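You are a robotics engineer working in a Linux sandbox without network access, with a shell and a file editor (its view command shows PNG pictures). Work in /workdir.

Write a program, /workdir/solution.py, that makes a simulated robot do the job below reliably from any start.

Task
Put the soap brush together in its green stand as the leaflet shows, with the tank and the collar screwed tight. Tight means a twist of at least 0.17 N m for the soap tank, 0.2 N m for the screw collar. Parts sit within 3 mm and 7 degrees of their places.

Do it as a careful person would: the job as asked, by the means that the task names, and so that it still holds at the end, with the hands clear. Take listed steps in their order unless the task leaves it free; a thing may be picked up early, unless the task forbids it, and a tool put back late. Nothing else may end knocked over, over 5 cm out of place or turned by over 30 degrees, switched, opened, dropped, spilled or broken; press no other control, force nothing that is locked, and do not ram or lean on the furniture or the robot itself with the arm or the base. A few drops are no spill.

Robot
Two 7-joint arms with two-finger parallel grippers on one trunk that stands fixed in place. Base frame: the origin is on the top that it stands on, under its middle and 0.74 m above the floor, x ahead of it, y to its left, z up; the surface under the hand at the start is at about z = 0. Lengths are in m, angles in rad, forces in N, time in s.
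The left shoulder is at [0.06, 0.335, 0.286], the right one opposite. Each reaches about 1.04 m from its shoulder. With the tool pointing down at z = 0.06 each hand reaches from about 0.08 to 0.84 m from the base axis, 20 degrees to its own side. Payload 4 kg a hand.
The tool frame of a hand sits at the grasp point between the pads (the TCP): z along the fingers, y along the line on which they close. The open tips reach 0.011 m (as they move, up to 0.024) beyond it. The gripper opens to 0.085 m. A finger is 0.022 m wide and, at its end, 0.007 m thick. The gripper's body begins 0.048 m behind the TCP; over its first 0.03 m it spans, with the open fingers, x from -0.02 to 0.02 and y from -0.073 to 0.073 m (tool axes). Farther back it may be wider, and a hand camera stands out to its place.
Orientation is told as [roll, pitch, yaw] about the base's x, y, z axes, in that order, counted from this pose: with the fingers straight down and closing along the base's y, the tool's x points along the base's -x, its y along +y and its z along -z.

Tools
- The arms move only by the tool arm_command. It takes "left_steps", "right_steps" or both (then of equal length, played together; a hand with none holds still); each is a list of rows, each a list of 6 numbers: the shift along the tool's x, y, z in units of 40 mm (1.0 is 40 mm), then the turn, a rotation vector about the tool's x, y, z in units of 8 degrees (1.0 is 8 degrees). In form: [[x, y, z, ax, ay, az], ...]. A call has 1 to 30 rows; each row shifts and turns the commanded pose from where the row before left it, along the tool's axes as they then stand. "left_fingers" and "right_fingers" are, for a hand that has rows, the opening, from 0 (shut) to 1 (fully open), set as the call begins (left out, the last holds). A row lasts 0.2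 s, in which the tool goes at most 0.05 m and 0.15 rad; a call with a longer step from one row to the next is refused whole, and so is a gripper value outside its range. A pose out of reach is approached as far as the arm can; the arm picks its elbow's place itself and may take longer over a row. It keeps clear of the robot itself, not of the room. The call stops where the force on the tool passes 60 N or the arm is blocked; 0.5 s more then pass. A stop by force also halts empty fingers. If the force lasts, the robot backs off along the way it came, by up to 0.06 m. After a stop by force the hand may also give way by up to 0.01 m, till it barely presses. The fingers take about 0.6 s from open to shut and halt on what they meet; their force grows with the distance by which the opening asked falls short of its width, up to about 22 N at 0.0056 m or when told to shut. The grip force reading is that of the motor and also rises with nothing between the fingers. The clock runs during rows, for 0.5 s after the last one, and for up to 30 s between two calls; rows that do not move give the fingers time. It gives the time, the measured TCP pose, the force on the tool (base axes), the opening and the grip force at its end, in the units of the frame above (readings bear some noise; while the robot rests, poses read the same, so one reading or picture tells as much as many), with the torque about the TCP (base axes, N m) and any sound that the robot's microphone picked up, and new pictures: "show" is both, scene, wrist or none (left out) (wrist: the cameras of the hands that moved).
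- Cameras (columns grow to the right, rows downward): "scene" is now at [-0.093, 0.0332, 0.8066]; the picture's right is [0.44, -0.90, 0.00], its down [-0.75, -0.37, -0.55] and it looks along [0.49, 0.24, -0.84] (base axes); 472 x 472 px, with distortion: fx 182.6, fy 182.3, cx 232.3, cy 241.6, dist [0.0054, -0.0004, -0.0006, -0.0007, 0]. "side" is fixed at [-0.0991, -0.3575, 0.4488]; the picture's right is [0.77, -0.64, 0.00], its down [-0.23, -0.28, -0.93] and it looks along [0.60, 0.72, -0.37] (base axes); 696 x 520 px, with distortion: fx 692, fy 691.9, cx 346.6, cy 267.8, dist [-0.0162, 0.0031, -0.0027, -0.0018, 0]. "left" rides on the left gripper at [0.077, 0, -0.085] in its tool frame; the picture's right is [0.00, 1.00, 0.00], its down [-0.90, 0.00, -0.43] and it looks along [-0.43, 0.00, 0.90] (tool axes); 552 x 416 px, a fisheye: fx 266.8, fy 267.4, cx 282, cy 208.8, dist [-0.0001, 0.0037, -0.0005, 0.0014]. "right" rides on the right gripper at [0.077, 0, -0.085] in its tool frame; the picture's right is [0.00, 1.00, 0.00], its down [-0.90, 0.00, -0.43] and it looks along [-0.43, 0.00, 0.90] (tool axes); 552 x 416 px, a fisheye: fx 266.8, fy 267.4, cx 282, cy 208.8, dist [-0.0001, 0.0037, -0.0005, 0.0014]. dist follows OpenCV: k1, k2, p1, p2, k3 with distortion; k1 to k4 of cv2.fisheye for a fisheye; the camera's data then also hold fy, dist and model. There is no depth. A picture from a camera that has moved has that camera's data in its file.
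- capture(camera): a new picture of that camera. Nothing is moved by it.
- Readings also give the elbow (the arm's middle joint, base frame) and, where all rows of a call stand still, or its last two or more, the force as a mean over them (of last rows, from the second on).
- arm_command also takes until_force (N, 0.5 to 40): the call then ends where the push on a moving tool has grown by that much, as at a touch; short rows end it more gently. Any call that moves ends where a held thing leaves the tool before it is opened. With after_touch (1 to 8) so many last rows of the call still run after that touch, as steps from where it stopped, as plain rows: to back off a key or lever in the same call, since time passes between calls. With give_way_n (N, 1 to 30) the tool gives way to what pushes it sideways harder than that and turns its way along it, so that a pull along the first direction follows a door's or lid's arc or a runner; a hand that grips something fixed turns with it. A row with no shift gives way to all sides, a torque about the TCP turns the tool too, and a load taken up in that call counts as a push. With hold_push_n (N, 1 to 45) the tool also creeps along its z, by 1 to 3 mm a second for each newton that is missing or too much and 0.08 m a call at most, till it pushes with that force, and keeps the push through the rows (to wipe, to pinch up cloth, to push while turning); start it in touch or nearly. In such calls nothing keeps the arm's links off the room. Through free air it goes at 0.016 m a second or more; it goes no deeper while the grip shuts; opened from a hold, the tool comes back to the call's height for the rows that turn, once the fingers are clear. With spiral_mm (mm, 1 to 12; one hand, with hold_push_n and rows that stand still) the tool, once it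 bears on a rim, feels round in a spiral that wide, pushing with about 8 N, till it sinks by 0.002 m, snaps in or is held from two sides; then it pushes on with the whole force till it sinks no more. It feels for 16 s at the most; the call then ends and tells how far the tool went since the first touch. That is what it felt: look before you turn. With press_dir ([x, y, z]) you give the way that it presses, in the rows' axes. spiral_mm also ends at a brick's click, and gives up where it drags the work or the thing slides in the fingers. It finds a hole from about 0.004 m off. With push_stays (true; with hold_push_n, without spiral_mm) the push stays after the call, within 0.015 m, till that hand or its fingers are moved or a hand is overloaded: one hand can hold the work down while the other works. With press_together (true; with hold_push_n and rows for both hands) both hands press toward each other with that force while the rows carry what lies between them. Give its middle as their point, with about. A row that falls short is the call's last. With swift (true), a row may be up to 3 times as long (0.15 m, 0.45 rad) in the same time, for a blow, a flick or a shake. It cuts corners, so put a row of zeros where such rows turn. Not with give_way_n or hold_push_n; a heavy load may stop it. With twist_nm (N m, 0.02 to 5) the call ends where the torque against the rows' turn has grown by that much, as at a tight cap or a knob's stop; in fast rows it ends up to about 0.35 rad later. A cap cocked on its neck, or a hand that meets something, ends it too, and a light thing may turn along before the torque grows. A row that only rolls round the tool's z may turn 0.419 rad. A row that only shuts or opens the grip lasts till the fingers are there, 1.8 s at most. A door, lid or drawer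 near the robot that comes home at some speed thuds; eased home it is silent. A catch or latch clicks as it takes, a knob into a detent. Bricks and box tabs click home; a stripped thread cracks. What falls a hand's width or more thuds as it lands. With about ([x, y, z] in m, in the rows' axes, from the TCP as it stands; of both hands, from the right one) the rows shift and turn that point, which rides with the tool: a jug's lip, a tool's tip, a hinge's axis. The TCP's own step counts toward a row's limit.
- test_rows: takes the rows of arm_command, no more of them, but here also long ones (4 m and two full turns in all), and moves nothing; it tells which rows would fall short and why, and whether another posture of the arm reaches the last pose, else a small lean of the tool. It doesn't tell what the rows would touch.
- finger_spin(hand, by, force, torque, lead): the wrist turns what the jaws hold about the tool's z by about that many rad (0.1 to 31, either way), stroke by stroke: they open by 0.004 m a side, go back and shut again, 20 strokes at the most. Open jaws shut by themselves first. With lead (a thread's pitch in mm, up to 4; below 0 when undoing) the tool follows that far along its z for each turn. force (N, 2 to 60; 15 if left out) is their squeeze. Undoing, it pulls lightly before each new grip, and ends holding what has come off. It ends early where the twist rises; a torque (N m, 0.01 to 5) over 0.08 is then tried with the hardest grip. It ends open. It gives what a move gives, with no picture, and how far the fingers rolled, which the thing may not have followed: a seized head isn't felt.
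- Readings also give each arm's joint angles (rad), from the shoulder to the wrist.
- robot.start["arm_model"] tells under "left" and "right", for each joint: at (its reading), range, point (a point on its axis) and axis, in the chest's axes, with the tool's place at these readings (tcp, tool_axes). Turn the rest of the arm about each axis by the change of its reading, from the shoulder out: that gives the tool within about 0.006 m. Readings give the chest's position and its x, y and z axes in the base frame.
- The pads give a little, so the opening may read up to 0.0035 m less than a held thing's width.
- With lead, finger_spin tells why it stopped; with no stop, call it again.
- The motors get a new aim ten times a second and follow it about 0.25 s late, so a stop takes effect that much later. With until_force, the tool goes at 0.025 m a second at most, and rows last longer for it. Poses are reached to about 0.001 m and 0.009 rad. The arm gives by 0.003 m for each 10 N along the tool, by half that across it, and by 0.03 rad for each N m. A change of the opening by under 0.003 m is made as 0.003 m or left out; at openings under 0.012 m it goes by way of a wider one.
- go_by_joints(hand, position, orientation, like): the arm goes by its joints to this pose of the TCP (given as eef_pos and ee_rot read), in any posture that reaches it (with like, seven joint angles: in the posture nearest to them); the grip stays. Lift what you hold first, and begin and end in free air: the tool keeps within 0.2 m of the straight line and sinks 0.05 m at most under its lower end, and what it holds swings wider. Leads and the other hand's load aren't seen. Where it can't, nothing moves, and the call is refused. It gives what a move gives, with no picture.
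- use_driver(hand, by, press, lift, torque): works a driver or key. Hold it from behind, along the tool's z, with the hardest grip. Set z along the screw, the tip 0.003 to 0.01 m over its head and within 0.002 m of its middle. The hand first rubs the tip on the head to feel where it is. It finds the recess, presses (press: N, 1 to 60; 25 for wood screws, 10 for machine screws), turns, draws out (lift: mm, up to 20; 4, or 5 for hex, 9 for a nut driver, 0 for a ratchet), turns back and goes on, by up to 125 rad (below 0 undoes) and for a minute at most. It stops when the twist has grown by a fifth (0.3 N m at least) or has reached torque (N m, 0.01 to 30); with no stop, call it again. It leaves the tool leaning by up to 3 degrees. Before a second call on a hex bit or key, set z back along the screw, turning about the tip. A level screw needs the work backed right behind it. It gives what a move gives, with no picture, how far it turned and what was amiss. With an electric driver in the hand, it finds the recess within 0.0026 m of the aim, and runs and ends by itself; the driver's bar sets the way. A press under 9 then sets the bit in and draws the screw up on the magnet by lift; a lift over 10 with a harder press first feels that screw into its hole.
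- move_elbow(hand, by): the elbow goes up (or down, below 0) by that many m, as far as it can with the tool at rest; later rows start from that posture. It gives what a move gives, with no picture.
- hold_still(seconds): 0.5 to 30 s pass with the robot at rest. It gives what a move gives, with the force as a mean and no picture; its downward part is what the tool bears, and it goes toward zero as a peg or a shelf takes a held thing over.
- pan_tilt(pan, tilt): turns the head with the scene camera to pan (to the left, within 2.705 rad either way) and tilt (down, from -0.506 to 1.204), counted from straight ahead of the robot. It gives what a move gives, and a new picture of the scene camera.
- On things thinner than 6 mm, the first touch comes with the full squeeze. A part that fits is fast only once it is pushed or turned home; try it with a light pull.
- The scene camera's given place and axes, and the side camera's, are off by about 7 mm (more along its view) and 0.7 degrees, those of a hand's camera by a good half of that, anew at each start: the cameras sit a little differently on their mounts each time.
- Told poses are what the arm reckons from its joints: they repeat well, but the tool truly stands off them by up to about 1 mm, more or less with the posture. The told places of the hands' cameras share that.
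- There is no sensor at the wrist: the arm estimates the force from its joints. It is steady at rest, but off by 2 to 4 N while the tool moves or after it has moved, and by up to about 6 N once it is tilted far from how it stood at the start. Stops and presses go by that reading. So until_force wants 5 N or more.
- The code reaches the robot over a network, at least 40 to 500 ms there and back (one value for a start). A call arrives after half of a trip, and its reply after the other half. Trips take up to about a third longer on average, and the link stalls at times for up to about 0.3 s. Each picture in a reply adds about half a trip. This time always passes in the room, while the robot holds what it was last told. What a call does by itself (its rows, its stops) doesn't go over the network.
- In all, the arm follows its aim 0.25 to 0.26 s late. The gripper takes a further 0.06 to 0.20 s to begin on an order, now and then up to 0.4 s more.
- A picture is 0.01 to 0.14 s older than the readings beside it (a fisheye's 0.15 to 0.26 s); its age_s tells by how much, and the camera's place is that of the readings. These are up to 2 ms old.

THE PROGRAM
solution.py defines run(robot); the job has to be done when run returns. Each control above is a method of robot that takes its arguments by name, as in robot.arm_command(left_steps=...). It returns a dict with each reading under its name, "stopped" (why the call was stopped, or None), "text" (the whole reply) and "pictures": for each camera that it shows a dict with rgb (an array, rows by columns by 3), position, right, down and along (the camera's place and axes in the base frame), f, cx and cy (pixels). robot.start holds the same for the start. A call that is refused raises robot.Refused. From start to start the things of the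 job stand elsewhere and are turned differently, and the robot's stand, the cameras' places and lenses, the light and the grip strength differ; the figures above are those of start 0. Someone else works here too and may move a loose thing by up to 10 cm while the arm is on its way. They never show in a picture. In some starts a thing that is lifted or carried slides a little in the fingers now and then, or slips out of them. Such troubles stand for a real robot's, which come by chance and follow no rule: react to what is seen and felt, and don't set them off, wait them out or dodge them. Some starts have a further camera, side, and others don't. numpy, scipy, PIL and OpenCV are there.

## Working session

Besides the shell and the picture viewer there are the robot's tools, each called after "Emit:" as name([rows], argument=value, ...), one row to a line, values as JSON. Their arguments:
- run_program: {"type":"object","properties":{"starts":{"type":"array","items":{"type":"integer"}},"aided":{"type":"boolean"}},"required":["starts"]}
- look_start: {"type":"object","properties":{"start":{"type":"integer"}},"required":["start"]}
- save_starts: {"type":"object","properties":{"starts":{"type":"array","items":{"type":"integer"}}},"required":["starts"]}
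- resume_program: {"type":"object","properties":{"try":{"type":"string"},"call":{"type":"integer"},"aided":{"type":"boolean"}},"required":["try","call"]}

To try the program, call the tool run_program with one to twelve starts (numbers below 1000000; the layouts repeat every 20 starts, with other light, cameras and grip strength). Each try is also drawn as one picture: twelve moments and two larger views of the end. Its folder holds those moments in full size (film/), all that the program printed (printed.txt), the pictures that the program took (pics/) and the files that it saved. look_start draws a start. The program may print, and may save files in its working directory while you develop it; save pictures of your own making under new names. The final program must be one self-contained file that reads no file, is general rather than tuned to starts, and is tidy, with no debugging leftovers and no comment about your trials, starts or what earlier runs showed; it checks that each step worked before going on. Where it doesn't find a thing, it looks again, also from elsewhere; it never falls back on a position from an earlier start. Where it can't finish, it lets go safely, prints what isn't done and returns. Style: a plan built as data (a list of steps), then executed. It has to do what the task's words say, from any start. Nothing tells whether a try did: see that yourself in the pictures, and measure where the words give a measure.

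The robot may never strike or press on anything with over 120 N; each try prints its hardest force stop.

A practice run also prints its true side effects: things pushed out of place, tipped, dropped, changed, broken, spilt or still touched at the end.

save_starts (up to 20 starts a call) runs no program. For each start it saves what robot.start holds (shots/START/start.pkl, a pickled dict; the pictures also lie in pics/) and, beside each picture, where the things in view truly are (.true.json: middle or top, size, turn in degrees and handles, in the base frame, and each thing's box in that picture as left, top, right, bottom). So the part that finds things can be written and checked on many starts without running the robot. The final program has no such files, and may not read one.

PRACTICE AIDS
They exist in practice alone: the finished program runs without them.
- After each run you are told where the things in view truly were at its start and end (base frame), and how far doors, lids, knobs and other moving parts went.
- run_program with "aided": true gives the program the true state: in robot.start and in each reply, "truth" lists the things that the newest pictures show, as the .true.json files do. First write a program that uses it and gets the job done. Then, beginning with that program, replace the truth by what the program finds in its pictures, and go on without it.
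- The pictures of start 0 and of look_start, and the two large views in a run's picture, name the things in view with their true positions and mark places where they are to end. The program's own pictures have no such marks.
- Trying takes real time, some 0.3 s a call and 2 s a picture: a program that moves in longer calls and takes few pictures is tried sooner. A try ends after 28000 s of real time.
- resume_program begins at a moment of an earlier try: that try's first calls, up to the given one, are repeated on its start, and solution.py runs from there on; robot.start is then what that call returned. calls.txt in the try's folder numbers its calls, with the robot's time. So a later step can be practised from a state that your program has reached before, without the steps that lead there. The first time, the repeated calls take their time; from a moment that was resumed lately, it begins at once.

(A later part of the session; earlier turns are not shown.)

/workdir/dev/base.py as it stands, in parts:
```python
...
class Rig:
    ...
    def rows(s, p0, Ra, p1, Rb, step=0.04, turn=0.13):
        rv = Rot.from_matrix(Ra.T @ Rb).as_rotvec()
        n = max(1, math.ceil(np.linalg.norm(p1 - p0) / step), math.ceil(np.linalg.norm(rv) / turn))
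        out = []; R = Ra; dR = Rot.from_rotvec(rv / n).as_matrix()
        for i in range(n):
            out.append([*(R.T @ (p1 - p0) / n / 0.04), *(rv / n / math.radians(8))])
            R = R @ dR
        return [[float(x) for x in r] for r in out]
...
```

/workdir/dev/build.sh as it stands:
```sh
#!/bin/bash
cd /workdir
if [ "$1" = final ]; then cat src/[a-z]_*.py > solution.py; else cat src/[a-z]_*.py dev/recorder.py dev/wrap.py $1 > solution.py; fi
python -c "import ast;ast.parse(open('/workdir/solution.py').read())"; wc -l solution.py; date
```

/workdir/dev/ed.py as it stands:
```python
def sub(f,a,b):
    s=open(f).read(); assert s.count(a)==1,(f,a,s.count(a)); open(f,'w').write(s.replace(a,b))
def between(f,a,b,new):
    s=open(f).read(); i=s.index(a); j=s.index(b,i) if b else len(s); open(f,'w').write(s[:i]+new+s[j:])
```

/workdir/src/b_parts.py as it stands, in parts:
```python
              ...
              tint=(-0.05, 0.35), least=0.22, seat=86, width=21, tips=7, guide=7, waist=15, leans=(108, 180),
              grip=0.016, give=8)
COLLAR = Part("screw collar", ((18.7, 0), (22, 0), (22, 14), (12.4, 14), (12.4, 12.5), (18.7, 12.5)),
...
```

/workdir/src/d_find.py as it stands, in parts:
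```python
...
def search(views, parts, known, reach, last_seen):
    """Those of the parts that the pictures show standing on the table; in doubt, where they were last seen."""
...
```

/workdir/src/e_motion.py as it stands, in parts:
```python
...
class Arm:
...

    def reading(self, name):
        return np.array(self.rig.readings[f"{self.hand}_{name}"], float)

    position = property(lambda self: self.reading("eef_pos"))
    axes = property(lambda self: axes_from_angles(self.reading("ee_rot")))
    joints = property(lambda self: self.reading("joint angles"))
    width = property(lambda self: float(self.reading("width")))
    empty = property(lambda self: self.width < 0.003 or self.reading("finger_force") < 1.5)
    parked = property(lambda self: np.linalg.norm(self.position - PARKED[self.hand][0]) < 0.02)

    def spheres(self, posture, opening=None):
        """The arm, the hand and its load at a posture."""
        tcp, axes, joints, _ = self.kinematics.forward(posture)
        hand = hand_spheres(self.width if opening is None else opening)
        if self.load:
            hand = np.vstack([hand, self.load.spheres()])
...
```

```bash
cd /workdir && awk '/== pick pump button/{f=1} /== pick screw collar/{f=0} f' runs/037_start92/log.txt | cut -c1-230 | head -130
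```

```text
== pick pump button
205 t342 arm r 2 fingers=0.553 260.9 144.8 146.2 r 0.002 1.187 -0.881 F 1.5 -0.7 3.0 Tz -0.11 w 0.0473 0.0 q3 -0.066   
206 t343 go_ r 0  260.9 145.0 169.7 r 0.002 1.187 -0.883 F 0.3 0.6 0.6 Tz -0.11 w 0.0473 0.0 q3 -0.098   
207 t346 go_ r 0  131.3 121.6 111.9 r 0.271 0.496 0.344 F 1.8 1.6 3.3 Tz 0.2 w 0.0473 0.0 q3 -0.091   
208 t348 go_ r 0  85.0 215.5 169.8 r 0.002 -0.199 1.307 F 1.7 -0.3 2.4 Tz 0.05 w 0.0473 0.1 q3 -0.009   
209 t349 go_ r 0  85.2 215.4 103.6 r 0.004 -0.199 1.307 F -1.6 -0.9 3.4 Tz 0.01 w 0.0473 0.0 q3 -0.042   
210 PIC right pick pump button wall 482 
  # check_loose [0.1 0.2 0.2]
211 t351 arm r 3 fingers=0.553 84.3 215.8 56.5 r 0.004 -0.199 1.307 F 0.4 -0.4 3.3 Tz 0.1 w 0.0473 0.1 q3 -0.073   
212 PIC right pick pump button wall 484 
  # check_loose [-0.3  0.4  0.2]
213 t353 arm r 2 force=8 fingers=0.412 84.0 215.5 30.3 r 0.004 -0.199 1.307 F 1.0 0.6 3.6 Tz 0.11 w 0.0354 0.0 q3 -0.066   
214 t354 arm r 2 fingers=0.188 84.1 215.5 30.6 r 0.004 -0.199 1.307 F 0.9 0.8 3.5 Tz 0.09 w 0.0184 7.3 q3 -0.066   
215 t355 arm r 2  83.8 215.2 106.0 r 0.004 -0.199 1.307 F -0.8 0.2 1.0 Tz 0.05 w 0.0184 7.6 q3 -0.124   button(85,220,86,-93,0)
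== insert pump button
216 t358 arm r 10  261.3 196.3 155.2 r -0.002 -0.203 1.045 F 1.1 2.2 3.6 Tz 0.0 w 0.0184 6.9 q3 -0.134   button(264,200,135,-108,0)
217 PIC right insert pump button wall 492 button(264,201,135,-108,0)
  # misfit 1.003
  # fit_stacked soap tank [ 0.6 -0.4  0. ] 0.79 0.70
218 t359 arm r 2  242.1 161.8 137.0 r -0.004 -0.204 1.047 F 0.9 0.1 2.3 Tz 0.04 w 0.0184 7.8 q3 -0.134   button(245,166,116,-108,0)
219 t362 arm r 10 force=6 242.5 162.5 122.4 r -0.004 -0.202 1.047 F 0.8 1.1 4.3 Tz 0.01 w 0.0184 7.4 q3 -0.134 STOP in row 9 (right hand): force  valve(244,166,47,53,1) spring(244,166,63,52,2) piston(245,166,80,-154,2) button(245,
220 t364 arm r 8  242.6 162.6 122.1 r 0.002 -0.202 1.046 F -0.8 1.5 5.6 Tz -0.04 w 0.0184 12.2 q3 -0.141   valve(244,167,46,53,1) spring(244,167,63,52,1) piston(245,167,80,-154,1) button(245,167,101,-108,0)
221 t364 arm r 1  242.5 162.4 123.3 r 0.002 -0.201 1.046 F -0.3 2.1 1.3 Tz -0.01 w 0.0177 9.2 q3 -0.143   valve(244,166,47,53,0) spring(244,166,63,52,0) piston(244,166,80,-154,0) button(245,167,103,-108,0)
222 t366 arm r 5 force=6 242.5 162.9 122.7 r 0.002 -0.201 1.046 F 0.1 2.9 2.9 Tz -0.06 w 0.0177 9.3 q3 -0.145 STOP in row 4 (right hand): force  valve(244,167,46,53,0) spring(244,167,63,52,1) piston(244,166,80,-154,1) button(245,1
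223 t368 arm r 8  242.6 162.3 122.2 r 0.002 -0.202 1.046 F -1.5 0.7 5.3 Tz -0.06 w 0.018 10.2 q3 -0.148   valve(245,167,46,53,0) spring(244,166,63,52,0) piston(245,166,80,-153,1)
224 t369 arm r 1  242.5 162.0 123.1 r 0.002 -0.201 1.046 F -1.8 2.1 1.6 Tz -0.14 w 0.0177 9.3 q3 -0.15   valve(245,166,47,53,0) piston(244,166,80,-153,0) button(245,166,103,-108,0)
225 t370 arm r 5 force=6 242.4 162.6 122.5 r 0.002 -0.204 1.046 F -1.0 0.8 2.3 Tz 0.03 w 0.0177 9.2 q3 -0.152 STOP in row 5 (right hand): force  valve(245,167,46,54,0) spring(244,167,63,52,0) piston(245,167,80,-153,1) button(245,1
226 t372 arm r 8  242.8 162.3 122.0 r -0.002 -0.203 1.045 F 1.4 -1.1 7.0 Tz 0.05 w 0.0184 12.0 q3 -0.154   valve(245,167,46,53,0) spring(245,167,63,52,1) piston(245,166,80,-153,1)
227 t373 arm r 1  242.7 162.1 123.0 r -0.002 -0.199 1.048 F 1.0 0.4 2.4 Tz 0.05 w 0.0177 8.8 q3 -0.157   valve(245,167,47,54,0) spring(244,167,63,52,0) piston(245,166,80,-153,0) button(245,166,103,-108,0)
228 t375 arm r 5 force=6 242.6 163.0 122.6 r -0.002 -0.199 1.048 F 0.4 0.0 5.2 Tz 0.02 w 0.018 9.9 q3 -0.161 STOP in row 4 (right hand): force  valve(245,167,46,54,0) piston(244,167,80,-153,0) button(245,167,102,-108,0)
229 t377 arm r 8  243.2 162.6 121.8 r -0.002 -0.202 1.046 F -0.3 -0.3 9.1 Tz 0.03 w 0.0184 11.8 q3 -0.164   head(245,166,25,163,0) valve(245,167,46,53,0) spring(245,167,63,52,1) piston(245,167,80,-154,1) button(245,167,101,-108,0)
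230 t378 arm r 1  242.5 161.8 123.1 r -0.002 -0.199 1.047 F 0.0 -0.1 3.2 Tz 0.01 w 0.0177 9.0 q3 -0.168   valve(245,167,47,53,0) piston(245,166,80,-154,1) button(245,166,102,-108,0)
231 t379 arm r 5 force=6 242.5 162.7 122.3 r -0.002 -0.204 1.045 F 0.6 0.3 4.3 Tz 0.03 w 0.018 10.3 q3 -0.169 STOP in row 5 (right hand): force  valve(245,167,46,54,0) spring(245,167,63,52,0) piston(245,167,80,-153,0) button(245,1
232 t381 arm r 8  242.8 162.9 121.8 r -0.002 -0.208 1.045 F 0.4 -1.1 6.7 Tz -0.02 w 0.0184 11.2 q3 -0.173   valve(245,167,46,53,0) spring(245,167,63,52,1) piston(245,167,80,-154,1)
233 t382 arm r 1  242.5 161.4 122.6 r -0.002 -0.204 1.045 F -0.3 -1.1 2.7 Tz -0.01 w 0.0177 9.6 q3 -0.176   valve(245,167,47,54,1) spring(245,166,63,52,1) piston(245,166,80,-153,1) button(245,166,102,-108,0)
234 t383 arm r 4 force=6 242.6 162.4 122.6 r -0.002 -0.204 1.045 F 2.3 0.8 4.1 Tz 0.07 w 0.0177 8.9 q3 -0.18 STOP in row 3 (right hand): force  valve(245,167,47,54,0) spring(245,167,63,52,0) piston(245,167,80,-153,0) button(245,16
PRINT Setback: the pump button does not go down into its seat.
== let_go 
235 t384 arm r 1  242.6 162.6 122.6 r -0.002 -0.204 1.045 F 2.2 0.7 4.3 Tz 0.06 w 0.018 9.1 q3 -0.18   valve(245,167,46,54,0)
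236 t386 arm r 2 force=20 242.7 162.9 170.1 r -0.002 -0.206 1.045 F 1.6 1.4 3.4 Tz -0.02 w 0.018 9.5 q3 -0.216   valve(245,167,47,54,0) spring(244,167,63,52,0) button(245,167,150,-108,0)
== set_down 
237 t392 arm r 8  315.3 70.4 90.3 r 0.004 -0.201 -0.002 F 0.5 -0.5 1.9 Tz 0.09 w 0.018 9.7 q3 0.178   button(320,70,70,-168,0)
238 t393 arm r 1  315.4 69.8 49.9 r 0.0 -0.201 0.0 F -0.1 -0.7 3.3 Tz 0.19 w 0.018 9.3 q3 0.195   button(320,70,30,-168,0)
239 t396 arm r 10 force=6 315.2 70.2 30.5 r 0.002 -0.201 0.0 F 1.3 1.7 3.5 Tz -0.04 w 0.018 10.0 q3 0.188 STOP in row 10 (right hand): force  button(320,70,10,-168,0)
== release 
240 t397 arm r 2 fingers=0.4 315.3 70.2 30.4 r 0.002 -0.201 0.0 F 1.2 1.8 3.5 Tz -0.04 w 0.0343 0.0 q3 0.188   
241 t398 arm r 2  315.2 70.1 94.4 r 0.003 -0.2 0.0 F -0.9 0.0 2.4 Tz -0.07 w 0.0343 0.0 q3 0.171   
== seek pump button
242 t400 go_ r 0  319.7 70.3 87.3 r -0.003 -0.002 0.257 F 0.3 0.6 2.7 Tz 0.06 w 0.0343 0.0 q3 0.012   
243 PIC right seek pump button wall 565 
244 t407 go_ r 0  320.1 70.4 87.4 r -0.004 0.0 -1.829 F 2.4 -1.0 2.7 Tz 0.14 w 0.0343 0.1 q3 -0.01   
245 PIC right seek pump button wall 573 
  # judge_fallen pump button [0.4 0.3 0.2] l0 h0 0.74
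  # search_near [0.4 0.3 0.2] l0 h0
246 t410 go_ r 0  331.7 86.2 208.9 r -0.004 0.002 -1.829 F 1.1 0.6 3.2 Tz -0.07 w 0.0343 0.1 q3 -0.024   
247 t412 go_ r 0  321.7 69.8 340.3 r -0.004 0.002 -1.829 F 1.1 0.9 4.4 Tz 0.05 w 0.0343 0.1 q3 -0.04   
248 t414 go_ r 0  432.7 -130.4 347.5 r -0.005 0.002 -2.739 F 1.3 0.3 4.8 Tz 0.09 w 0.0343 0.1 q3 0.0   
249 t416 go_ r 0  426.7 -332.5 347.2 r 0.0 -0.002 2.648 F 2.6 0.3 3.8 Tz 0.01 w 0.0343 0.1 q3 0.003   
250 t418 go_ r 0  329.8 -480.0 339.7 r 0.0 -0.002 1.742 F 1.3 1.6 3.1 Tz 0.09 w 0.0343 0.0 q3 0.258   
  # choose_grasp ('right', 0.016, 0.0, 0.0, 0.26)
== pick pump button
251 t419 arm r 2 fingers=0.553 330.1 -480.3 340.0 r 0.0 -0.002 1.742 F 1.1 1.3 3.0 Tz 0.08 w 0.0476 0.1 q3 0.258   
252 t422 go_ r 0  443.2 -233.5 349.4 r 0.016 0.023 2.449 F 0.5 0.6 1.9 Tz 0.05 w 0.0476 0.0 q3 0.108   
253 t424 go_ r 0  319.8 69.6 339.2 r 0.004 -0.002 3.14 F 1.8 1.2 3.1 Tz 0.04 w 0.0476 0.2 q3 -0.035   
254 t428 go_ r 0  320.5 70.9 104.8 r 0.002 -0.002 3.138 F 0.1 0.1 2.5 Tz 0.06 w 0.0476 0.0 q3 -0.007   
255 PIC right pick pump button wall 591 
  # check_loose [0.3 1.  0.2]
256 t429 arm r 3 fingers=0.553 320.2 70.8 56.9 r 0.002 -0.002 3.138 F 1.4 -1.1 3.3 Tz 0.04 w 0.0476 0.0 q3 -0.005   
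257 PIC right pick pump button wall 593 
  # check_loose [ 0.1 -0.1  0.2]
258 t432 arm r 2 force=8 fingers=0.412 320.1 70.3 31.1 r 0.002 -0.002 3.138 F 1.9 2.2 5.3 Tz 0.13 w 0.0357 0.0 q3 -0.003   
259 t433 arm r 2 fingers=0.188 320.0 70.2 31.5 r 0.002 -0.002 3.138 F 1.1 2.1 5.3 Tz 0.1 w 0.0184 6.9 q3 -0.003   
260 t434 arm r 2  319.9 70.0 107.4 r 0.002 -0.002 3.138 F 0.9 -0.5 3.1 Tz -0.04 w 0.0184 6.8 q3 -0.003   button(320,70,86,-168,0)
== insert pump button
261 t437 arm r 10  205.5 155.1 155.1 r 0.002 0.003 -2.878 F 1.3 -1.2 2.2 Tz 0.14 w 0.0184 7.3 q3 -0.077   button(205,155,133,-153,0)
262 PIC right insert pump button wall 602 
  # misfit 1.0
  # fit_stacked soap tank [ 0.3 -0.4  0. ] 0.74 0.69
263 t438 arm r 2  245.5 165.9 137.7 r -0.002 0.002 -2.878 F 1.1 0.8 4.0 Tz 0.03 w 0.0184 7.5 q3 -0.073   button(246,166,116,-153,0)
264 t440 arm r 10 force=6 246.0 166.5 123.5 r -0.002 0.003 -2.879 F 0.7 1.0 4.3 Tz 0.06 w 0.018 10.2 q3 -0.072 STOP in row 9 (right hand): force  valve(245,167,47,54,1) spring(245,167,63,53,1) piston(245,167,80,-153,1) button(246,
265 t442 arm r 8  246.1 166.3 123.0 r -0.004 0.005 -2.88 F 0.3 1.0 7.3 Tz 0.07 w 0.0187 12.6 q3 -0.072   valve(245,167,46,54,1) piston(246,167,80,-153,1) button(246,166,101,-153,0)
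266 t443 arm r 1  245.5 165.6 123.9 r -0.002 0.003 -2.88 F 1.3 0.3 2.9 Tz 0.1 w 0.018 8.6 q3 -0.072   valve(245,167,47,54,0) spring(245,167,63,53,2) piston(245,166,80,-153,2) button(246,166,102,-153,0)
267 t445 arm r 5 force=6 245.6 166.1 123.6 r -0.002 0.003 -2.88 F 0.0 1.0 4.8 Tz 0.06 w 0.018 9.1 q3 -0.072 STOP in row 4 (right hand): force  valve(245,167,47,54,1) spring(245,167,63,53,1) piston(245,166,80,-153,1)
268 t447 arm r 8  245.9 165.9 123.0 r -0.004 0.005 -2.88 F 0.9 0.8 7.9 Tz 0.04 w 0.0184 10.7 q3 -0.072   valve(245,167,46,54,0) piston(246,166,80,-153,1)
269 t448 arm r 1  245.6 165.5 124.2 r -0.002 0.003 -2.88 F 0.4 0.3 3.7 Tz 0.03 w 0.018 8.8 q3 -0.072   valve(245,167,47,54,0) button(246,166,103,-153,0)
270 t449 arm r 5 force=6 246.0 166.9 123.5 r -0.002 0.003 -2.88 F 1.0 0.6 5.5 Tz -0.03 w 0.018 9.6 q3 -0.072 STOP in row 4 (right hand): force  valve(245,167,46,54,0) piston(246,167,80,-153,1) button(246,167,102,-153,0)
271 t451 arm r 8  246.1 166.4 123.1 r -0.004 0.005 -2.88 F 0.8 0.0 5.6 Tz 0.09 w 0.0187 11.3 q3 -0.072   head(245,167,25,163,0) button(246,166,102,-153,0) tank(245,167,60,-174,0)
272 t452 arm r 1  245.4 166.1 123.9 r -0.002 0.003 -2.88 F 0.4 0.3 1.7 Tz 0.08 w 0.018 8.9 q3 -0.072   valve(245,167,47,54,0) piston(245,166,80,-153,1)
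273 t453 arm r 5 force=6 245.1 166.6 123.5 r -0.002 0.003 -2.88 F 2.1 0.0 2.6 Tz -0.08 w 0.018 10.0 q3 -0.072 STOP in row 4 (right hand): force  valve(245,167,46,54,0) spring(245,167,63,53,0) piston(245,167,80,-153,1) button(245,1
274 t456 arm r 8  246.1 166.0 121.6 r -0.004 0.005 -2.88 F 1.1 1.3 6.1 Tz 0.0 w 0.019 14.4 q3 -0.07   valve(245,167,46,54,1) spring(245,167,63,53,1) piston(246,166,80,-153,1) button(246,166,100,-153,0)
275 t457 arm r 3 force=6 245.8 165.8 117.6 r -0.002 0.003 -2.88 F 0.8 0.7 3.0 Tz 0.05 w 0.019 14.6 q3 -0.07 STOP in row 3 (right hand): force  valve(245,167,47,53,1) spring(245,167,63,52,1) piston(246,166,80,-153,0) button(246,166
== release 
276 t458 arm r 2 fingers=0.412 245.8 165.6 117.4 r -0.002 0.003 -2.88 F 0.8 0.6 1.9 Tz 0.05 w 0.0347 0.1 q3 -0.07   valve(245,167,47,53,0) spring(245,167,63,52,0) piston(245,167,80,-154,0)
277 t459 arm r 2  245.8 165.5 185.7 r -0.004 0.005 -2.88 F -0.8 -2.2 1.9 Tz 0.08 w 0.0347 0.0 q3 -0.075   
278 PIC right release  wall 639 
  # fit_stacked soap tank [ 0.7 -0.9  0. ] 0.75 0.45
  # fit_stacked pump button [0.4 0.1 0.2] 0.75 0.88
  # fit_stacked soap tank [ 0.7 -0.9  0. ] 0.89 0.45
  # choose_grasp ('right', 0.017, 0.0, 0.0, 0.52)
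```

```bash
cd /workdir && cat > /tmp/btn.py <<'EOF'
import re,glob,sys
for f in sorted(sum([glob.glob(f'/workdir/runs/{p}*/log.txt') for p in sys.argv[2:]],[])):
    on=False;rows=[]
    for l in open(f):
        if l.startswith('=='):
            if on and rows: print(f.split('/')[-2], ' | '.join(rows))
            on = l.startswith('== insert '+sys.argv[1]); rows=[]
        elif on and 'force=6' in l:
            m=re.search(r'force=6 (\S+) (\S+) (\S+) r .* F (\S+) (\S+) (\S+) .* w (\S+) (\S+)',l)
            rows.append('z%s F%s w%.1f g%s'%(m.group(3),m.group(6),float(m.group(7))*1000,m.group(8)))
EOF
python /tmp/btn.py "pump button" 02 03 | cut -c1-220
```

```text
029_start21 z117.3 F0.0 w20.0 g4.7
030_start42 z117.8 F4.8 w19.9 g4.3
030_start48 z115.9 F5.2 w20.9 g2.8
030_start51 z117.5 F2.1 w20.0 g4.7
030_start52 z119.8 F5.2 w19.9 g4.4
030_start54 z117.6 F0.3 w20.4 g3.2
034_start76 z122.4 F1.7 w20.0 g6.1 | z117.5 F1.5 w21.2 g7.5
035_start80 z122.5 F0.9 w19.7 g11.5 | z117.6 F1.4 w20.1 g11.6
035_start81 z117.4 F2.9 w19.9 g7.7
035_start82 z122.6 F3.1 w19.6 g13.5 | z118.9 F1.3 w19.6 g14.6
035_start83 z117.7 F2.3 w20.1 g7.3
035_start84 z123.8 F2.5 w18.2 g7.7 | z123.1 F0.9 w19.5 g10.2 | z117.9 F-0.6 w19.5 g11.2
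035_start85 z123.7 F3.0 w18.2 g11.8 | z124.0 F1.4 w17.9 g10.9 | z123.7 F3.3 w17.9 g10.5 | z123.7 F1.1 w17.9 g11.0 | z117.9 F2.6 w19.5 g16.2
035_start86 z123.2 F2.5 w19.2 g6.7 | z122.3 F0.1 w19.9 g8.8 | z117.3 F5.8 w19.9 g9.2
035_start87 z123.5 F0.0 w18.8 g7.9 | z123.5 F1.5 w18.8 g8.0 | z123.6 F2.1 w18.8 g7.6 | z118.0 F0.3 w20.0 g10.9
035_start89 z122.3 F0.8 w19.5 g11.4 | z117.6 F2.0 w19.5 g11.4
035_start90 z122.9 F-0.1 w18.9 g7.3 | z122.8 F1.4 w18.9 g7.0 | z116.9 F1.3 w19.5 g9.9
036_start57 z123.2 F2.4 w18.9 g7.5 | z122.6 F2.4 w19.2 g8.6 | z117.0 F1.8 w19.7 g10.8
036_start88 z122.4 F-0.9 w20.0 g12.0 | z117.5 F1.9 w20.0 g11.9
036_start92 z123.3 F5.0 w18.4 g9.5 | z123.0 F4.6 w18.4 g10.1 | z117.2 F9.5 w19.7 g14.7
036_start93 z122.8 F-0.6 w19.6 g12.7 | z117.9 F0.7 w19.6 g12.7
036_start94 z122.3 F-1.4 w19.5 g6.8 | z117.6 F4.3 w19.5 g6.6
036_start95 z124.1 F1.3 w18.3 g8.7 | z123.9 F1.0 w18.3 g8.8 | z123.9 F1.4 w18.3 g8.3 | z123.9 F-0.2 w18.3 g8.0 | z118.1 F0.2 w19.5 g11.4
036_start96 z123.1 F-2.4 w19.8 g10.4 | z118.0 F-0.4 w19.8 g9.4
036_start97 z122.1 F1.9 w18.8 g7.9 | z122.1 F2.4 w18.4 g7.6 | z122.1 F2.2 w18.4 g7.5 | z116.3 F0.9 w19.6 g10.2
036_start98 z122.4 F-0.4 w20.0 g9.7 | z117.3 F0.7 w19.5 g10.0
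036_start99 z123.2 F2.8 w18.4 g10.5 | z117.6 F1.4 w19.7 g13.8
037_start100 z117.8 F1.3 w19.6 g12.0
037_start101 z122.3 F0.6 w20.0 g11.9 | z117.4 F1.6 w20.0 g12.5
037_start103 z124.6 F1.9 w18.0 g11.1 | z124.1 F-1.7 w19.2 g20.4 | z120.4 F0.8 w19.2 g19.8
037_start104 z119.7 F0.2 w19.6 g13.9
037_start105 z117.7 F2.9 w19.7 g12.3
037_start106 z123.3 F2.3 w18.7 g8.7 | z123.3 F1.5 w19.1 g9.3 | z123.3 F1.4 w19.1 g9.0 | z117.4 F0.8 w19.9 g11.4
037_start82 z124.1 F2.3 w18.4 g7.4 | z123.7 F1.1 w17.9 g10.0 | z123.8 F1.1 w17.9 g9.6 | z123.8 F1.9 w17.9 g9.5 | z123.8 F2.1 w17.9 g9.3 | z123.7 F1.6 w17.9 g9.0
037_start82 z122.7 F2.1 w18.9 g11.2 | z122.9 F1.9 w18.4 g10.1 | z121.6 F1.2 w19.6 g13.6 | z118.8 F1.1 w19.6 g13.4
037_start91 z122.8 F0.9 w18.4 g10.0 | z123.0 F1.5 w18.4 g9.0 | z122.9 F2.1 w18.4 g9.1 | z123.0 F1.6 w18.4 g10.5 | z122.9 F0.0 w18.4 g10.5 | z123.0 F1.7 w18.4 g9.9
037_start91 z122.4 F1.0 w20.0 g15.0 | z117.7 F4.0 w19.5 g14.8
037_start92 z122.4 F4.3 w18.4 g7.4 | z122.7 F2.9 w17.7 g9.3 | z122.5 F2.3 w17.7 g9.2 | z122.6 F5.2 w18.0 g9.9 | z122.3 F4.3 w18.0 g10.3 | z122.6 F4.1 w17.7 g8.9
037_start92 z123.5 F4.3 w18.0 g10.2 | z123.6 F4.8 w18.0 g9.1 | z123.5 F5.5 w18.0 g9.6 | z123.5 F2.6 w18.0 g10.0 | z117.6 F3.0 w19.0 g14.6
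037_start95 z124.2 F-0.4 w18.3 g7.7 | z123.3 F1.6 w18.3 g7.5 | z123.3 F1.2 w18.3 g7.7 | z123.1 F0.1 w18.3 g8.1 | z123.4 F0.2 w18.0 g8.2 | z123.2 F0.7 w18.0 g8.5
037_start95 z123.9 F0.8 w18.3 g7.8 | z123.5 F0.4 w18.3 g7.7 | z123.5 F1.0 w18.3 g8.4 | z123.0 F-1.0 w19.5 g10.8 | z118.0 F-0.4 w19.5 g11.9
```

```bash
cd /workdir && grep -n -A2 '^BUTTON' /tmp/src_bak_03*/b_parts.py; grep -n "grip" /tmp/src_bak_032/*.py | head -30; for r in 030_start48 030_start54 034_start76; do awk '/== pick pump button/{f=1} /== pick screw collar/{f=0} f' runs/$r/log.txt | grep -v "^  #" | cut -c1-200 | head -40; done; ls runs | grep -E "^03[0-4]"
```

```text
/tmp/src_bak_032/b_parts.py:45:BUTTON = Part("pump button", ((0, 0), (16.4, 0), (16.4, 2), (11.2, 2.5), (11.2, 17.6), (8.5, 20.3), (0, 20.3)),
/tmp/src_bak_032/b_parts.py-46-              tint=(-0.05, 0.35), least=0.22, seat=86, width=21, tips=7, guide=7, waist=15, leans=(108, 180), grip=0.0185)
/tmp/src_bak_032/b_parts.py-47-COLLAR = Part("screw collar", ((18.7, 0), (22, 0), (22, 14), (12.4, 14), (12.4, 12.5), (18.7, 12.5)),
--
/tmp/src_bak_034/b_parts.py:52:BUTTON = Part("pump button", ((0, 0), (16.4, 0), (16.4, 2), (11.2, 2.5), (11.2, 17.6), (8.5, 20.3), (0, 20.3)),
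/tmp/src_bak_034/b_parts.py-53-              tint=(-0.05, 0.35), least=0.22, seat=86, width=21, tips=7, guide=7, waist=15, leans=(108, 180), grip=0.0185)
/tmp/src_bak_034/b_parts.py-54-COLLAR = Part("screw collar", ((18.7, 0), (22, 0), (22, 14), (12.4, 14), (12.4, 12.5), (18.7, 12.5)),
/tmp/src_bak_032/a_geometry.py:157:    """Rows of (x, y, z, radius) in the tool frame that cover the gripper and its camera."""
/tmp/src_bak_032/a_geometry.py:167:    """Spheres over an arm from its shoulder down to the gripper's flange."""
/tmp/src_bak_032/b_parts.py:21:    grip: float = 0.0       # the opening that is asked for to hold it, m; only a soft part is spared the full squeeze
/tmp/src_bak_032/b_parts.py:46:              tint=(-0.05, 0.35), least=0.22, seat=86, width=21, tips=7, guide=7, waist=15, leans=(108, 180), grip=0.0185)
/tmp/src_bak_032/e_motion.py:67:    def grips(self, part):
/tmp/src_bak_032/f_plans.py:25:def grip_pose(part, foot, heading, tilt):
/tmp/src_bak_032/f_plans.py:35:    position, axes = grip_pose(part, thing.foot, heading, tilt)
/tmp/src_bak_032/f_plans.py:61:    position, axes = grip_pose(part, at(xy, 0), heading, tilt)
/tmp/src_bak_032/g_job.py:198:        arm.set_opening(part.grip)
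/tmp/src_bak_032/g_job.py:199:        if not arm.grips(part):
/tmp/src_bak_032/g_job.py:209:        if not arm.grips(part):
/tmp/src_bak_032/g_job.py:229:            if not arm.grips(part):
/tmp/src_bak_032/g_job.py:291:        holder.set_opening(HEAD.grip)
/tmp/src_bak_032/g_job.py:292:        if not holder.grips(HEAD):
/tmp/src_bak_032/g_job.py:312:                turner.slide(position - 0.5 * MM * UP, axes, None if rolled else part.grip, twist_nm=0.6)
/tmp/src_bak_032/g_job.py:313:                if not (turner.grips(part) and holder.grips(HEAD)):
/tmp/src_bak_032/g_job.py:342:                if arm.load and arm.grips(arm.load.part):
== pick pump button
262 t476 arm r 2 fingers=0.553 329.9 -480.0 340.4 r -0.002 -0.005 1.743 F 0.0 0.9 2.2 Tz -0.07 w 0.0473 0.0 q3 0.143   
263 t479 go_ r 0  417.1 -297.8 326.0 r 0.012 0.005 2.559 F -0.6 -0.7 0.5 Tz -0.01 w 0.0473 0.1 q3 0.009   
264 t481 go_ r 0  375.1 -71.3 305.7 r 0.014 0.002 -2.904 F -0.6 2.2 0.5 Tz 0.13 w 0.0473 0.1 q3 0.028   
265 t483 go_ r 0  189.9 105.8 280.0 r 0.002 0.003 -2.089 F -0.8 0.2 0.2 Tz 0.05 w 0.0473 0.1 q3 -0.035   
266 t486 go_ r 0  190.2 105.9 104.3 r 0.002 -0.004 -2.093 F 0.6 -1.3 0.0 Tz 0.04 w 0.0473 0.1 q3 0.002   
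267 PIC right pick pump button wall 738 
268 t487 arm r 3 fingers=0.553 189.9 106.1 56.9 r 0.002 -0.004 -2.093 F 0.2 0.6 -1.6 Tz 0.07 w 0.0473 0.1 q3 0.0   
269 PIC right pick pump button wall 740 
270 t489 arm r 2 force=8 fingers=0.412 190.3 106.1 30.7 r 0.002 -0.004 -2.093 F 0.4 -1.3 -0.7 Tz -0.03 w 0.0352 0.1 q3 -0.002   
271 t491 arm r 2 fingers=0.218 190.4 106.1 30.8 r 0.002 -0.002 -2.093 F 0.5 -1.1 -0.3 Tz -0.03 w 0.0209 3.0 q3 -0.002   
272 t492 arm r 2  190.1 106.4 106.9 r 0.0 0.0 -2.093 F -0.3 0.4 -0.2 Tz 0.12 w 0.0209 3.4 q3 -0.009   button(190,106,86,-101,0)
== insert pump button
273 t493 go_ r 0  143.6 174.7 154.2 r 0.002 -0.003 -2.093 F 0.7 0.0 -0.3 Tz 0.05 w 0.0209 3.4 q3 -0.01   button(143,174,133,-101,0)
274 PIC right insert pump button wall 747 
275 t495 arm r 2  163.6 210.4 136.4 r 0.0 -0.005 -2.093 F -1.3 -0.9 0.6 Tz 0.17 w 0.0209 2.6 q3 -0.01   button(163,210,116,-101,0)
276 t497 arm r 10 force=6 163.4 210.8 115.9 r 0.0 -0.002 -2.093 F -0.4 -0.9 5.2 Tz 0.15 w 0.0209 2.8 q3 -0.012   head(163,210,25,-162,1) valve(163,210,47,99,1) spring(163,210,63,-173,1) piston(163,210
== release 
277 t499 arm r 2 fingers=0.435 163.4 210.8 115.8 r 0.0 -0.003 -2.093 F 0.0 0.2 1.6 Tz 0.15 w 0.0372 0.0 q3 -0.012   head(163,210,25,-162,0) valve(163,210,47,99,0) spring(163,210,63,-173,0) piston(163,
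278 t500 arm r 2  163.6 210.3 182.2 r 0.0 -0.002 -2.093 F -1.4 -0.8 -0.2 Tz 0.23 w 0.0372 0.1 q3 -0.017   
279 PIC right release  wall 757 
== pick pump button
194 t396 arm r 2 fingers=0.553 329.9 -480.2 340.2 r -0.004 -0.001 1.738 F -0.8 -0.2 0.2 Tz 0.09 w 0.0468 0.0 q3 0.183   
195 t398 go_ r 0  470.5 -310.0 308.9 r 0.014 0.023 2.299 F 0.0 0.9 -0.5 Tz 0.29 w 0.0468 0.0 q3 0.113   
196 t401 go_ r 0  476.3 -44.0 251.7 r 0.019 0.025 2.855 F -1.1 -0.9 -1.4 Tz 0.18 w 0.0468 0.0 q3 0.056   
197 t403 go_ r 0  299.1 203.2 169.7 r 0.002 0.003 -2.885 F -0.6 0.0 0.0 Tz 0.08 w 0.0468 0.0 q3 -0.007   
198 t405 go_ r 0  299.5 202.9 104.2 r 0.002 0.002 -2.877 F -0.4 0.5 0.3 Tz 0.08 w 0.0468 0.1 q3 -0.009   
199 PIC right pick pump button wall 675 
200 t407 arm r 3 fingers=0.553 300.0 203.6 56.8 r 0.002 0.002 -2.877 F 0.1 0.9 1.0 Tz 0.04 w 0.0468 0.1 q3 -0.009   
201 PIC right pick pump button wall 677 
202 t409 arm r 2 force=8 fingers=0.412 299.9 203.2 30.9 r 0.002 0.002 -2.877 F -0.6 -0.3 -0.5 Tz 0.17 w 0.0348 0.1 q3 -0.007   
203 t411 arm r 2 fingers=0.218 300.1 203.5 31.6 r 0.0 0.002 -2.877 F -0.6 0.0 0.5 Tz 0.23 w 0.0204 3.3 q3 -0.007   
204 t412 arm r 2  300.0 203.5 106.2 r 0.0 0.002 -2.877 F 0.5 -0.1 -1.6 Tz 0.11 w 0.0204 3.5 q3 -0.009   button(300,203,85,115,0)
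== insert pump button
205 t414 go_ r 0  299.8 203.8 171.0 r 0.0 0.004 -2.877 F -1.0 0.7 -0.6 Tz 0.1 w 0.0204 3.7 q3 -0.01   button(300,204,149,115,0)
206 t415 go_ r 0  180.5 163.6 170.2 r 0.0 0.004 -2.618 F -0.3 0.1 0.1 Tz 0.06 w 0.0204 3.6 q3 -0.012   button(181,163,149,130,0)
207 t416 go_ r 0  181.0 163.3 155.0 r 0.0 0.002 -2.618 F -1.0 0.4 -0.7 Tz 0.15 w 0.0204 3.4 q3 -0.012   button(181,163,133,130,0)
208 PIC right insert pump button wall 686 
209 t418 arm r 2  215.4 184.0 136.7 r 0.0 0.0 -2.62 F -1.0 0.9 -0.2 Tz 0.05 w 0.0204 3.2 q3 -0.012   button(216,184,115,130,0)
210 t421 arm r 10 force=6 215.8 183.8 117.6 r 0.0 0.002 -2.62 F -0.5 -0.5 0.3 Tz 0.29 w 0.0204 3.2 q3 -0.01 STOP in row 10 (right hand): force  spring(215,184,63,177,1) piston(215,184,80,-76,1) button
== release 
211 t423 arm r 2 fingers=0.435 215.8 183.8 117.6 r 0.0 0.002 -2.618 F -0.4 -0.3 -0.3 Tz 0.27 w 0.0372 0.1 q3 -0.01   spring(215,184,63,177,0) piston(215,184,80,-76,0)
212 t424 arm r 2  215.4 183.7 186.1 r -0.002 0.003 -2.618 F -1.5 0.1 -1.2 Tz 0.15 w 0.0372 0.1 q3 -0.014   
213 PIC right release  wall 695 
== pick pump button
533 t1016 arm r 2 fingers=0.553 412.5 169.5 145.8 r 0.002 1.188 -2.271 F 1.2 -0.9 -0.7 Tz 0.31 w 0.0473 0.0 q3 -0.023   
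534 t1017 go_ r 0  411.5 169.2 220.3 r 0.002 1.188 -2.271 F 1.4 0.0 -1.4 Tz 0.23 w 0.0473 0.0 q3 -0.024   
535 t1020 go_ r 0  414.4 163.4 156.3 r -0.29 0.794 -2.644 F 1.7 -1.2 1.0 Tz 0.33 w 0.0473 0.1 q3 -0.035   
536 t1022 go_ r 0  390.3 136.9 132.0 r -0.307 0.38 -2.808 F 1.0 -0.1 0.4 Tz 0.26 w 0.0473 0.0 q3 -0.002   
537 t1024 go_ r 0  347.0 91.5 152.9 r -0.213 -0.002 -2.958 F 1.0 -0.1 0.1 Tz 0.06 w 0.0473 0.1 q3 0.012   
538 t1027 go_ r 0  298.5 31.0 220.1 r 0.002 -0.33 -3.142 F -0.3 0.3 -1.2 Tz -0.03 w 0.0473 0.0 q3 0.017   
539 t1028 go_ r 0  298.0 31.3 102.7 r 0.002 -0.33 -3.14 F -0.4 1.0 0.7 Tz 0.14 w 0.0473 0.0 q3 0.0   
540 PIC right pick pump button wall 1084 
541 t1030 arm r 3 fingers=0.553 298.6 31.1 54.9 r 0.002 -0.332 -3.14 F 0.2 0.8 0.3 Tz 0.06 w 0.0473 0.0 q3 -0.01   
542 PIC right pick pump button wall 1086 
543 t1032 arm r 2 force=8 fingers=0.412 298.5 31.2 30.3 r 0.004 -0.332 -3.14 F 0.4 0.3 0.3 Tz 0.1 w 0.0351 0.0 q3 -0.016   
544 t1033 arm r 2 fingers=0.218 298.7 31.2 30.7 r 0.002 -0.332 -3.14 F 0.3 0.4 0.6 Tz 0.12 w 0.02 4.4 q3 -0.016   button(290,32,10,70,0)
545 t1034 arm r 2  299.0 30.9 105.1 r 0.001 -0.33 -3.14 F 0.5 0.8 -0.8 Tz -0.04 w 0.02 5.0 q3 -0.005   button(291,31,85,70,0)
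== set_down 
546 t1041 go_ r 0  266.1 12.1 76.9 r -0.815 -0.009 -1.913 F -0.3 3.0 -0.4 Tz 0.37 w 0.02 4.5 q3 -0.04   button(251,16,62,129,49)
547 t1047 go_ r 0  304.2 25.7 83.8 r -0.004 1.245 -0.794 F -0.7 3.8 -0.6 Tz 0.49 w 0.02 4.9 q3 -0.068   button(290,40,76,-135,90)
548 t1048 arm r 2  303.7 26.5 44.3 r -0.002 1.246 -0.791 F -0.8 3.7 0.9 Tz 0.43 w 0.02 5.1 q3 -0.052   button(289,41,36,-135,90)
549 t1051 arm r 10 force=6 304.1 26.1 23.7 r -0.002 1.243 -0.793 F -1.0 4.8 0.3 Tz 0.56 w 0.02 4.2 q3 -0.058 STOP in row 10 (right hand): force  button(290,41,16,-133,95)
== release 
550 t1052 arm r 2 fingers=0.424 304.1 26.1 23.7 r -0.002 1.245 -0.793 F -0.8 4.7 0.3 Tz 0.57 w 0.0368 0.1 q3 -0.058   button(290,37,13,-130,108)
551 t1053 arm r 2  303.9 25.8 86.9 r -0.002 1.241 -0.785 F 0.3 4.3 -2.3 Tz 0.5 w 0.0368 0.0 q3 -0.061   
== seek pump button
552 t1054 go_ r 0  303.2 25.9 130.5 r 0.0 1.239 -0.784 F -1.5 4.7 -1.5 Tz 0.33 w 0.0368 0.2 q3 -0.038   
553 t1057 go_ r 0  246.8 -8.6 87.8 r 0.056 0.628 -0.084 F -1.4 2.6 1.0 Tz 0.31 w 0.0368 0.1 q3 -0.093   
554 t1059 go_ r 0  289.3 40.0 129.8 r 0.0 0.002 0.523 F -0.5 -0.7 -1.1 Tz -0.05 w 0.0368 0.0 q3 -0.047   
555 t1060 go_ r 0  290.2 39.8 87.2 r -0.002 0.002 0.522 F -1.2 -0.7 1.3 Tz 0.17 w 0.0368 0.0 q3 0.01   
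556 PIC right seek pump button wall 1116 
557 t1067 go_ r 0  290.0 39.7 87.7 r 0.002 0.0 -1.567 F -0.8 0.2 -0.8 Tz -0.03 w 0.0368 0.0 q3 0.024   
558 PIC right seek pump button wall 1121 
== pick pump button
559 t1068 arm r 2 fingers=0.692 290.0 39.7 87.7 r 0.002 0.0 -1.567 F -0.8 0.1 -0.8 Tz -0.03 w 0.0589 0.0 q3 0.024   
560 t1070 go_ r 0  290.1 36.5 111.0 r -0.002 -0.328 -0.743 F -0.9 -1.8 -0.6 Tz 0.07 w 0.0589 0.1 q3 -0.03   
561 PIC right pick pump button wall 1124 
562 t1072 arm r 3 fingers=0.692 289.4 37.1 63.8 r -0.002 -0.33 -0.745 F 0.7 -2.3 0.6 Tz 0.2 w 0.0589 0.0 q3 -0.014   
563 PIC right pick pump button wall 1125 
564 t1074 arm r 2 force=8 fingers=0.551 290.8 37.3 29.0 r -0.002 -0.33 -0.745 F 0.2 -2.7 0.4 Tz 0.24 w 0.0467 0.1 q3 0.0   
565 t1075 arm r 2 fingers=0.218 290.7 37.4 29.2 r -0.002 -0.33 -0.745 F 0.0 -2.8 1.2 Tz 0.21 w 0.0316 34.5 q3 0.0   button(291,37,13,-131,108)
566 t1076 arm r 2  290.3 37.3 104.3 r -0.002 -0.33 -0.745 F 0.2 -2.8 -1.2 Tz 0.14 w 0.0316 34.8 q3 -0.021   button(291,37,88,-131,108)
== set_down 
030_start42
030_start48
030_start51
030_start52
030_start54
030_start57
031_start46
031_start56
032_start46
032_start56
033_start66
033_start76
034_start66
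034_start76
```

```bash
cd /workdir && grep -h "PRINT.*button" runs/0[12]*/log.txt runs/03[0-4]*/log.txt | sort | uniq -c; grep -l "PRINT Setback.*button" runs/0[12]*/log.txt runs/03[0-4]*/log.txt; for r in 033_start66 033_start76 034_start66 034_start76; do echo "#### $r"; grep -B9 "PRINT Setback.*button" runs/$r/log.txt | cut -c1-220 | head -50; done
```

```text
      1 PRINT Not done: fit the pump spring, fit the pump piston, fit the soap tank, screw the soap tank, fit the pump button, fit the screw collar, screw the screw collar.
      1 PRINT Not done: lay the bristle head, lay the soap valve, lay the pump spring, lay the pump piston, lay the soap tank, lay the pump button, lay the screw collar, flip the pump button, flip the screw collar, flip the pump piston, fit the bristle head, fit the soap valve, fit the pump spring, fit the pump piston, fit the soap tank, screw the soap tank, fit the pump button, fit the screw collar, screw the screw collar.
      1 PRINT Not done: lay the bristle head, lay the soap valve, lay the pump spring, lay the pump piston, lay the soap tank, lay the pump button, lay the screw collar, looks the stand, flip the bristle head, flip the soap tank, flip the pump button, flip the screw collar, flip the pump piston, looks2 the stand.
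      1 PRINT Not done: lay the pump button, flip the pump button, fit the pump button, lay the screw collar, flip the screw collar, fit the screw collar, screw the screw collar.
      1 PRINT Not done: lay the pump button, lay the screw collar, flip the pump button, flip the screw collar, flip the pump piston, fit the bristle head, fit the soap valve, fit the pump spring, fit the pump piston, fit the soap tank, screw the soap tank, fit the pump button, fit the screw collar, screw the screw collar.
      2 PRINT Not done: lay the soap valve, lay the pump spring, lay the pump piston, lay the soap tank, lay the pump button, lay the screw collar, looks the stand, flip the bristle head, flip the soap tank, flip the pump button, flip the screw collar, flip the pump piston, looks2 the stand.
      1 PRINT Not done: screw the soap tank, fit the pump button, fit the screw collar, screw the screw collar.
      2 PRINT Setback: the fingers did not close on the pump button.
runs/034_start66/log.txt
#### 033_start66
#### 033_start76
#### 034_start66
427 t890 go_ r 0  402.1 55.3 280.4 r -0.002 -0.33 -1.831 F 4.2 0.9 -0.8 Tz -0.04 w 0.0472 0.0 q3 0.007   
428 t892 go_ r 0  401.7 55.4 103.1 r 0.005 -0.33 -1.833 F 3.8 -0.4 0.4 Tz -0.01 w 0.0472 0.1 q3 -0.005   
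429 PIC right pick pump button wall 971 
  # check_loose [-0.1  0.6  0.2]
430 t894 arm r 3 fingers=0.553 402.0 55.9 54.8 r 0.004 -0.332 -1.833 F 2.3 -0.1 0.2 Tz 0.05 w 0.0472 0.0 q3 -0.007   
431 PIC right pick pump button wall 972 
  # check_loose [-0.3  0.1  0.2]
432 t897 arm r 2 force=8 fingers=0.412 401.4 55.5 29.9 r 0.003 -0.33 -1.833 F 4.0 -1.0 0.1 Tz -0.04 w 0.0353 0.1 q3 -0.007   
433 t898 arm r 2 fingers=0.218 402.2 55.8 30.3 r -0.002 -0.333 -1.831 F 2.7 -0.2 0.5 Tz 0.03 w 0.0164 19.4 q3 -0.009   
PRINT Setback: the fingers did not close on the pump button.
--
475 t993 arm l 2 fingers=0.553 400.0 48.1 87.4 r 0.004 0.0 2.882 F -2.8 -1.9 1.5 Tz 0.1 w 0.0472 0.1 q3 0.002   
476 t996 go_ l 0  402.4 55.8 102.9 r -0.002 -0.331 -1.833 F -0.9 -2.4 -0.6 Tz 0.07 w 0.0472 0.0 q3 0.031   
477 PIC left pick pump button wall 1048 
  # check_loose [ 0.1 -0.7  0.2]
478 t998 arm l 3 fingers=0.553 401.9 55.5 55.1 r -0.002 -0.331 -1.834 F -2.2 -0.2 -0.2 Tz 0.15 w 0.0472 0.1 q3 -0.045   
479 PIC left pick pump button wall 1050 
  # check_loose [ 0.4 -0.7  0.2]
480 t1001 arm l 2 force=8 fingers=0.412 402.3 55.0 30.1 r 0.0 -0.331 -1.834 F -1.0 -1.4 1.1 Tz 0.25 w 0.0353 0.0 q3 -0.079   
481 t1002 arm l 2 fingers=0.218 402.7 55.2 31.1 r 0.0 -0.331 -1.833 F -1.1 -1.6 1.0 Tz 0.06 w 0.0167 20.8 q3 -0.079   button(400,48,11,111,1)
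PRINT Setback: the fingers did not close on the pump button.
#### 034_start76
```

```bash
cd /workdir && cp -r src /tmp/src_bak_037 && python - <<'EOF'
exec(open('dev/ed.py').read())
sub('src/b_parts.py', 'width=21, tips=7, guide=7', 'width=21, tips=8.5, guide=7')
sub('src/b_parts.py', 'grip=0.016, give=8', 'grip=0.0185, give=8')
sub('src/e_motion.py', 'self.reading("finger_force") < 1.5', 'self.reading("finger_force") < 1.0')
EOF
git diff --stat 2>/dev/null; diff -r /tmp/src_bak_037 src; dev/build.sh
python - <<'EOF'
import re,glob,numpy as np
# finger force readings with open, empty fingers
v=[]
for f in glob.glob('/workdir/runs/03[5-7]*/log.txt'):
    for l in open(f):
        m=re.search(r' go_ .* w (\S+) (\S+) q3',l)
        if m and float(m.group(2))<2: v.append(float(m.group(2)))
print(len(v),np.percentile(v,[50,99,99.9,100]))
EOF
for p in "bristle head" "soap valve" "pump spring" "pump piston" "soap tank" "screw collar"; do echo "== $p"; python /tmp/btn.py "$p" 035 036 037 | awk -F'|' '{print NF}' | sort | uniq -c | tr '\n' ' '; echo; done
```

```text
diff -r /tmp/src_bak_037/b_parts.py src/b_parts.py
54,55c54,55
<               tint=(-0.05, 0.35), least=0.22, seat=86, width=21, tips=7, guide=7, waist=15, leans=(108, 180),
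<               grip=0.016, give=8)
---
>               tint=(-0.05, 0.35), least=0.22, seat=86, width=21, tips=8.5, guide=7, waist=15, leans=(108, 180),
>               grip=0.0185, give=8)
diff -r /tmp/src_bak_037/e_motion.py src/e_motion.py
58c58
<     empty = property(lambda self: self.width < 0.003 or self.reading("finger_force") < 1.5)
---
>     empty = property(lambda self: self.width < 0.003 or self.reading("finger_force") < 1.0)
1744 solution.py
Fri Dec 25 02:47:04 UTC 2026
2764 [0.1    0.2    0.2237 0.3   ]
== bristle head
     30 1 
== soap valve
     25 1       5 2 
== pump spring
     21 1       7 2       2 3 
== pump piston
     28 1       2 2 
== soap tank
     30 1 
== screw collar
     28 1       2 2 
```

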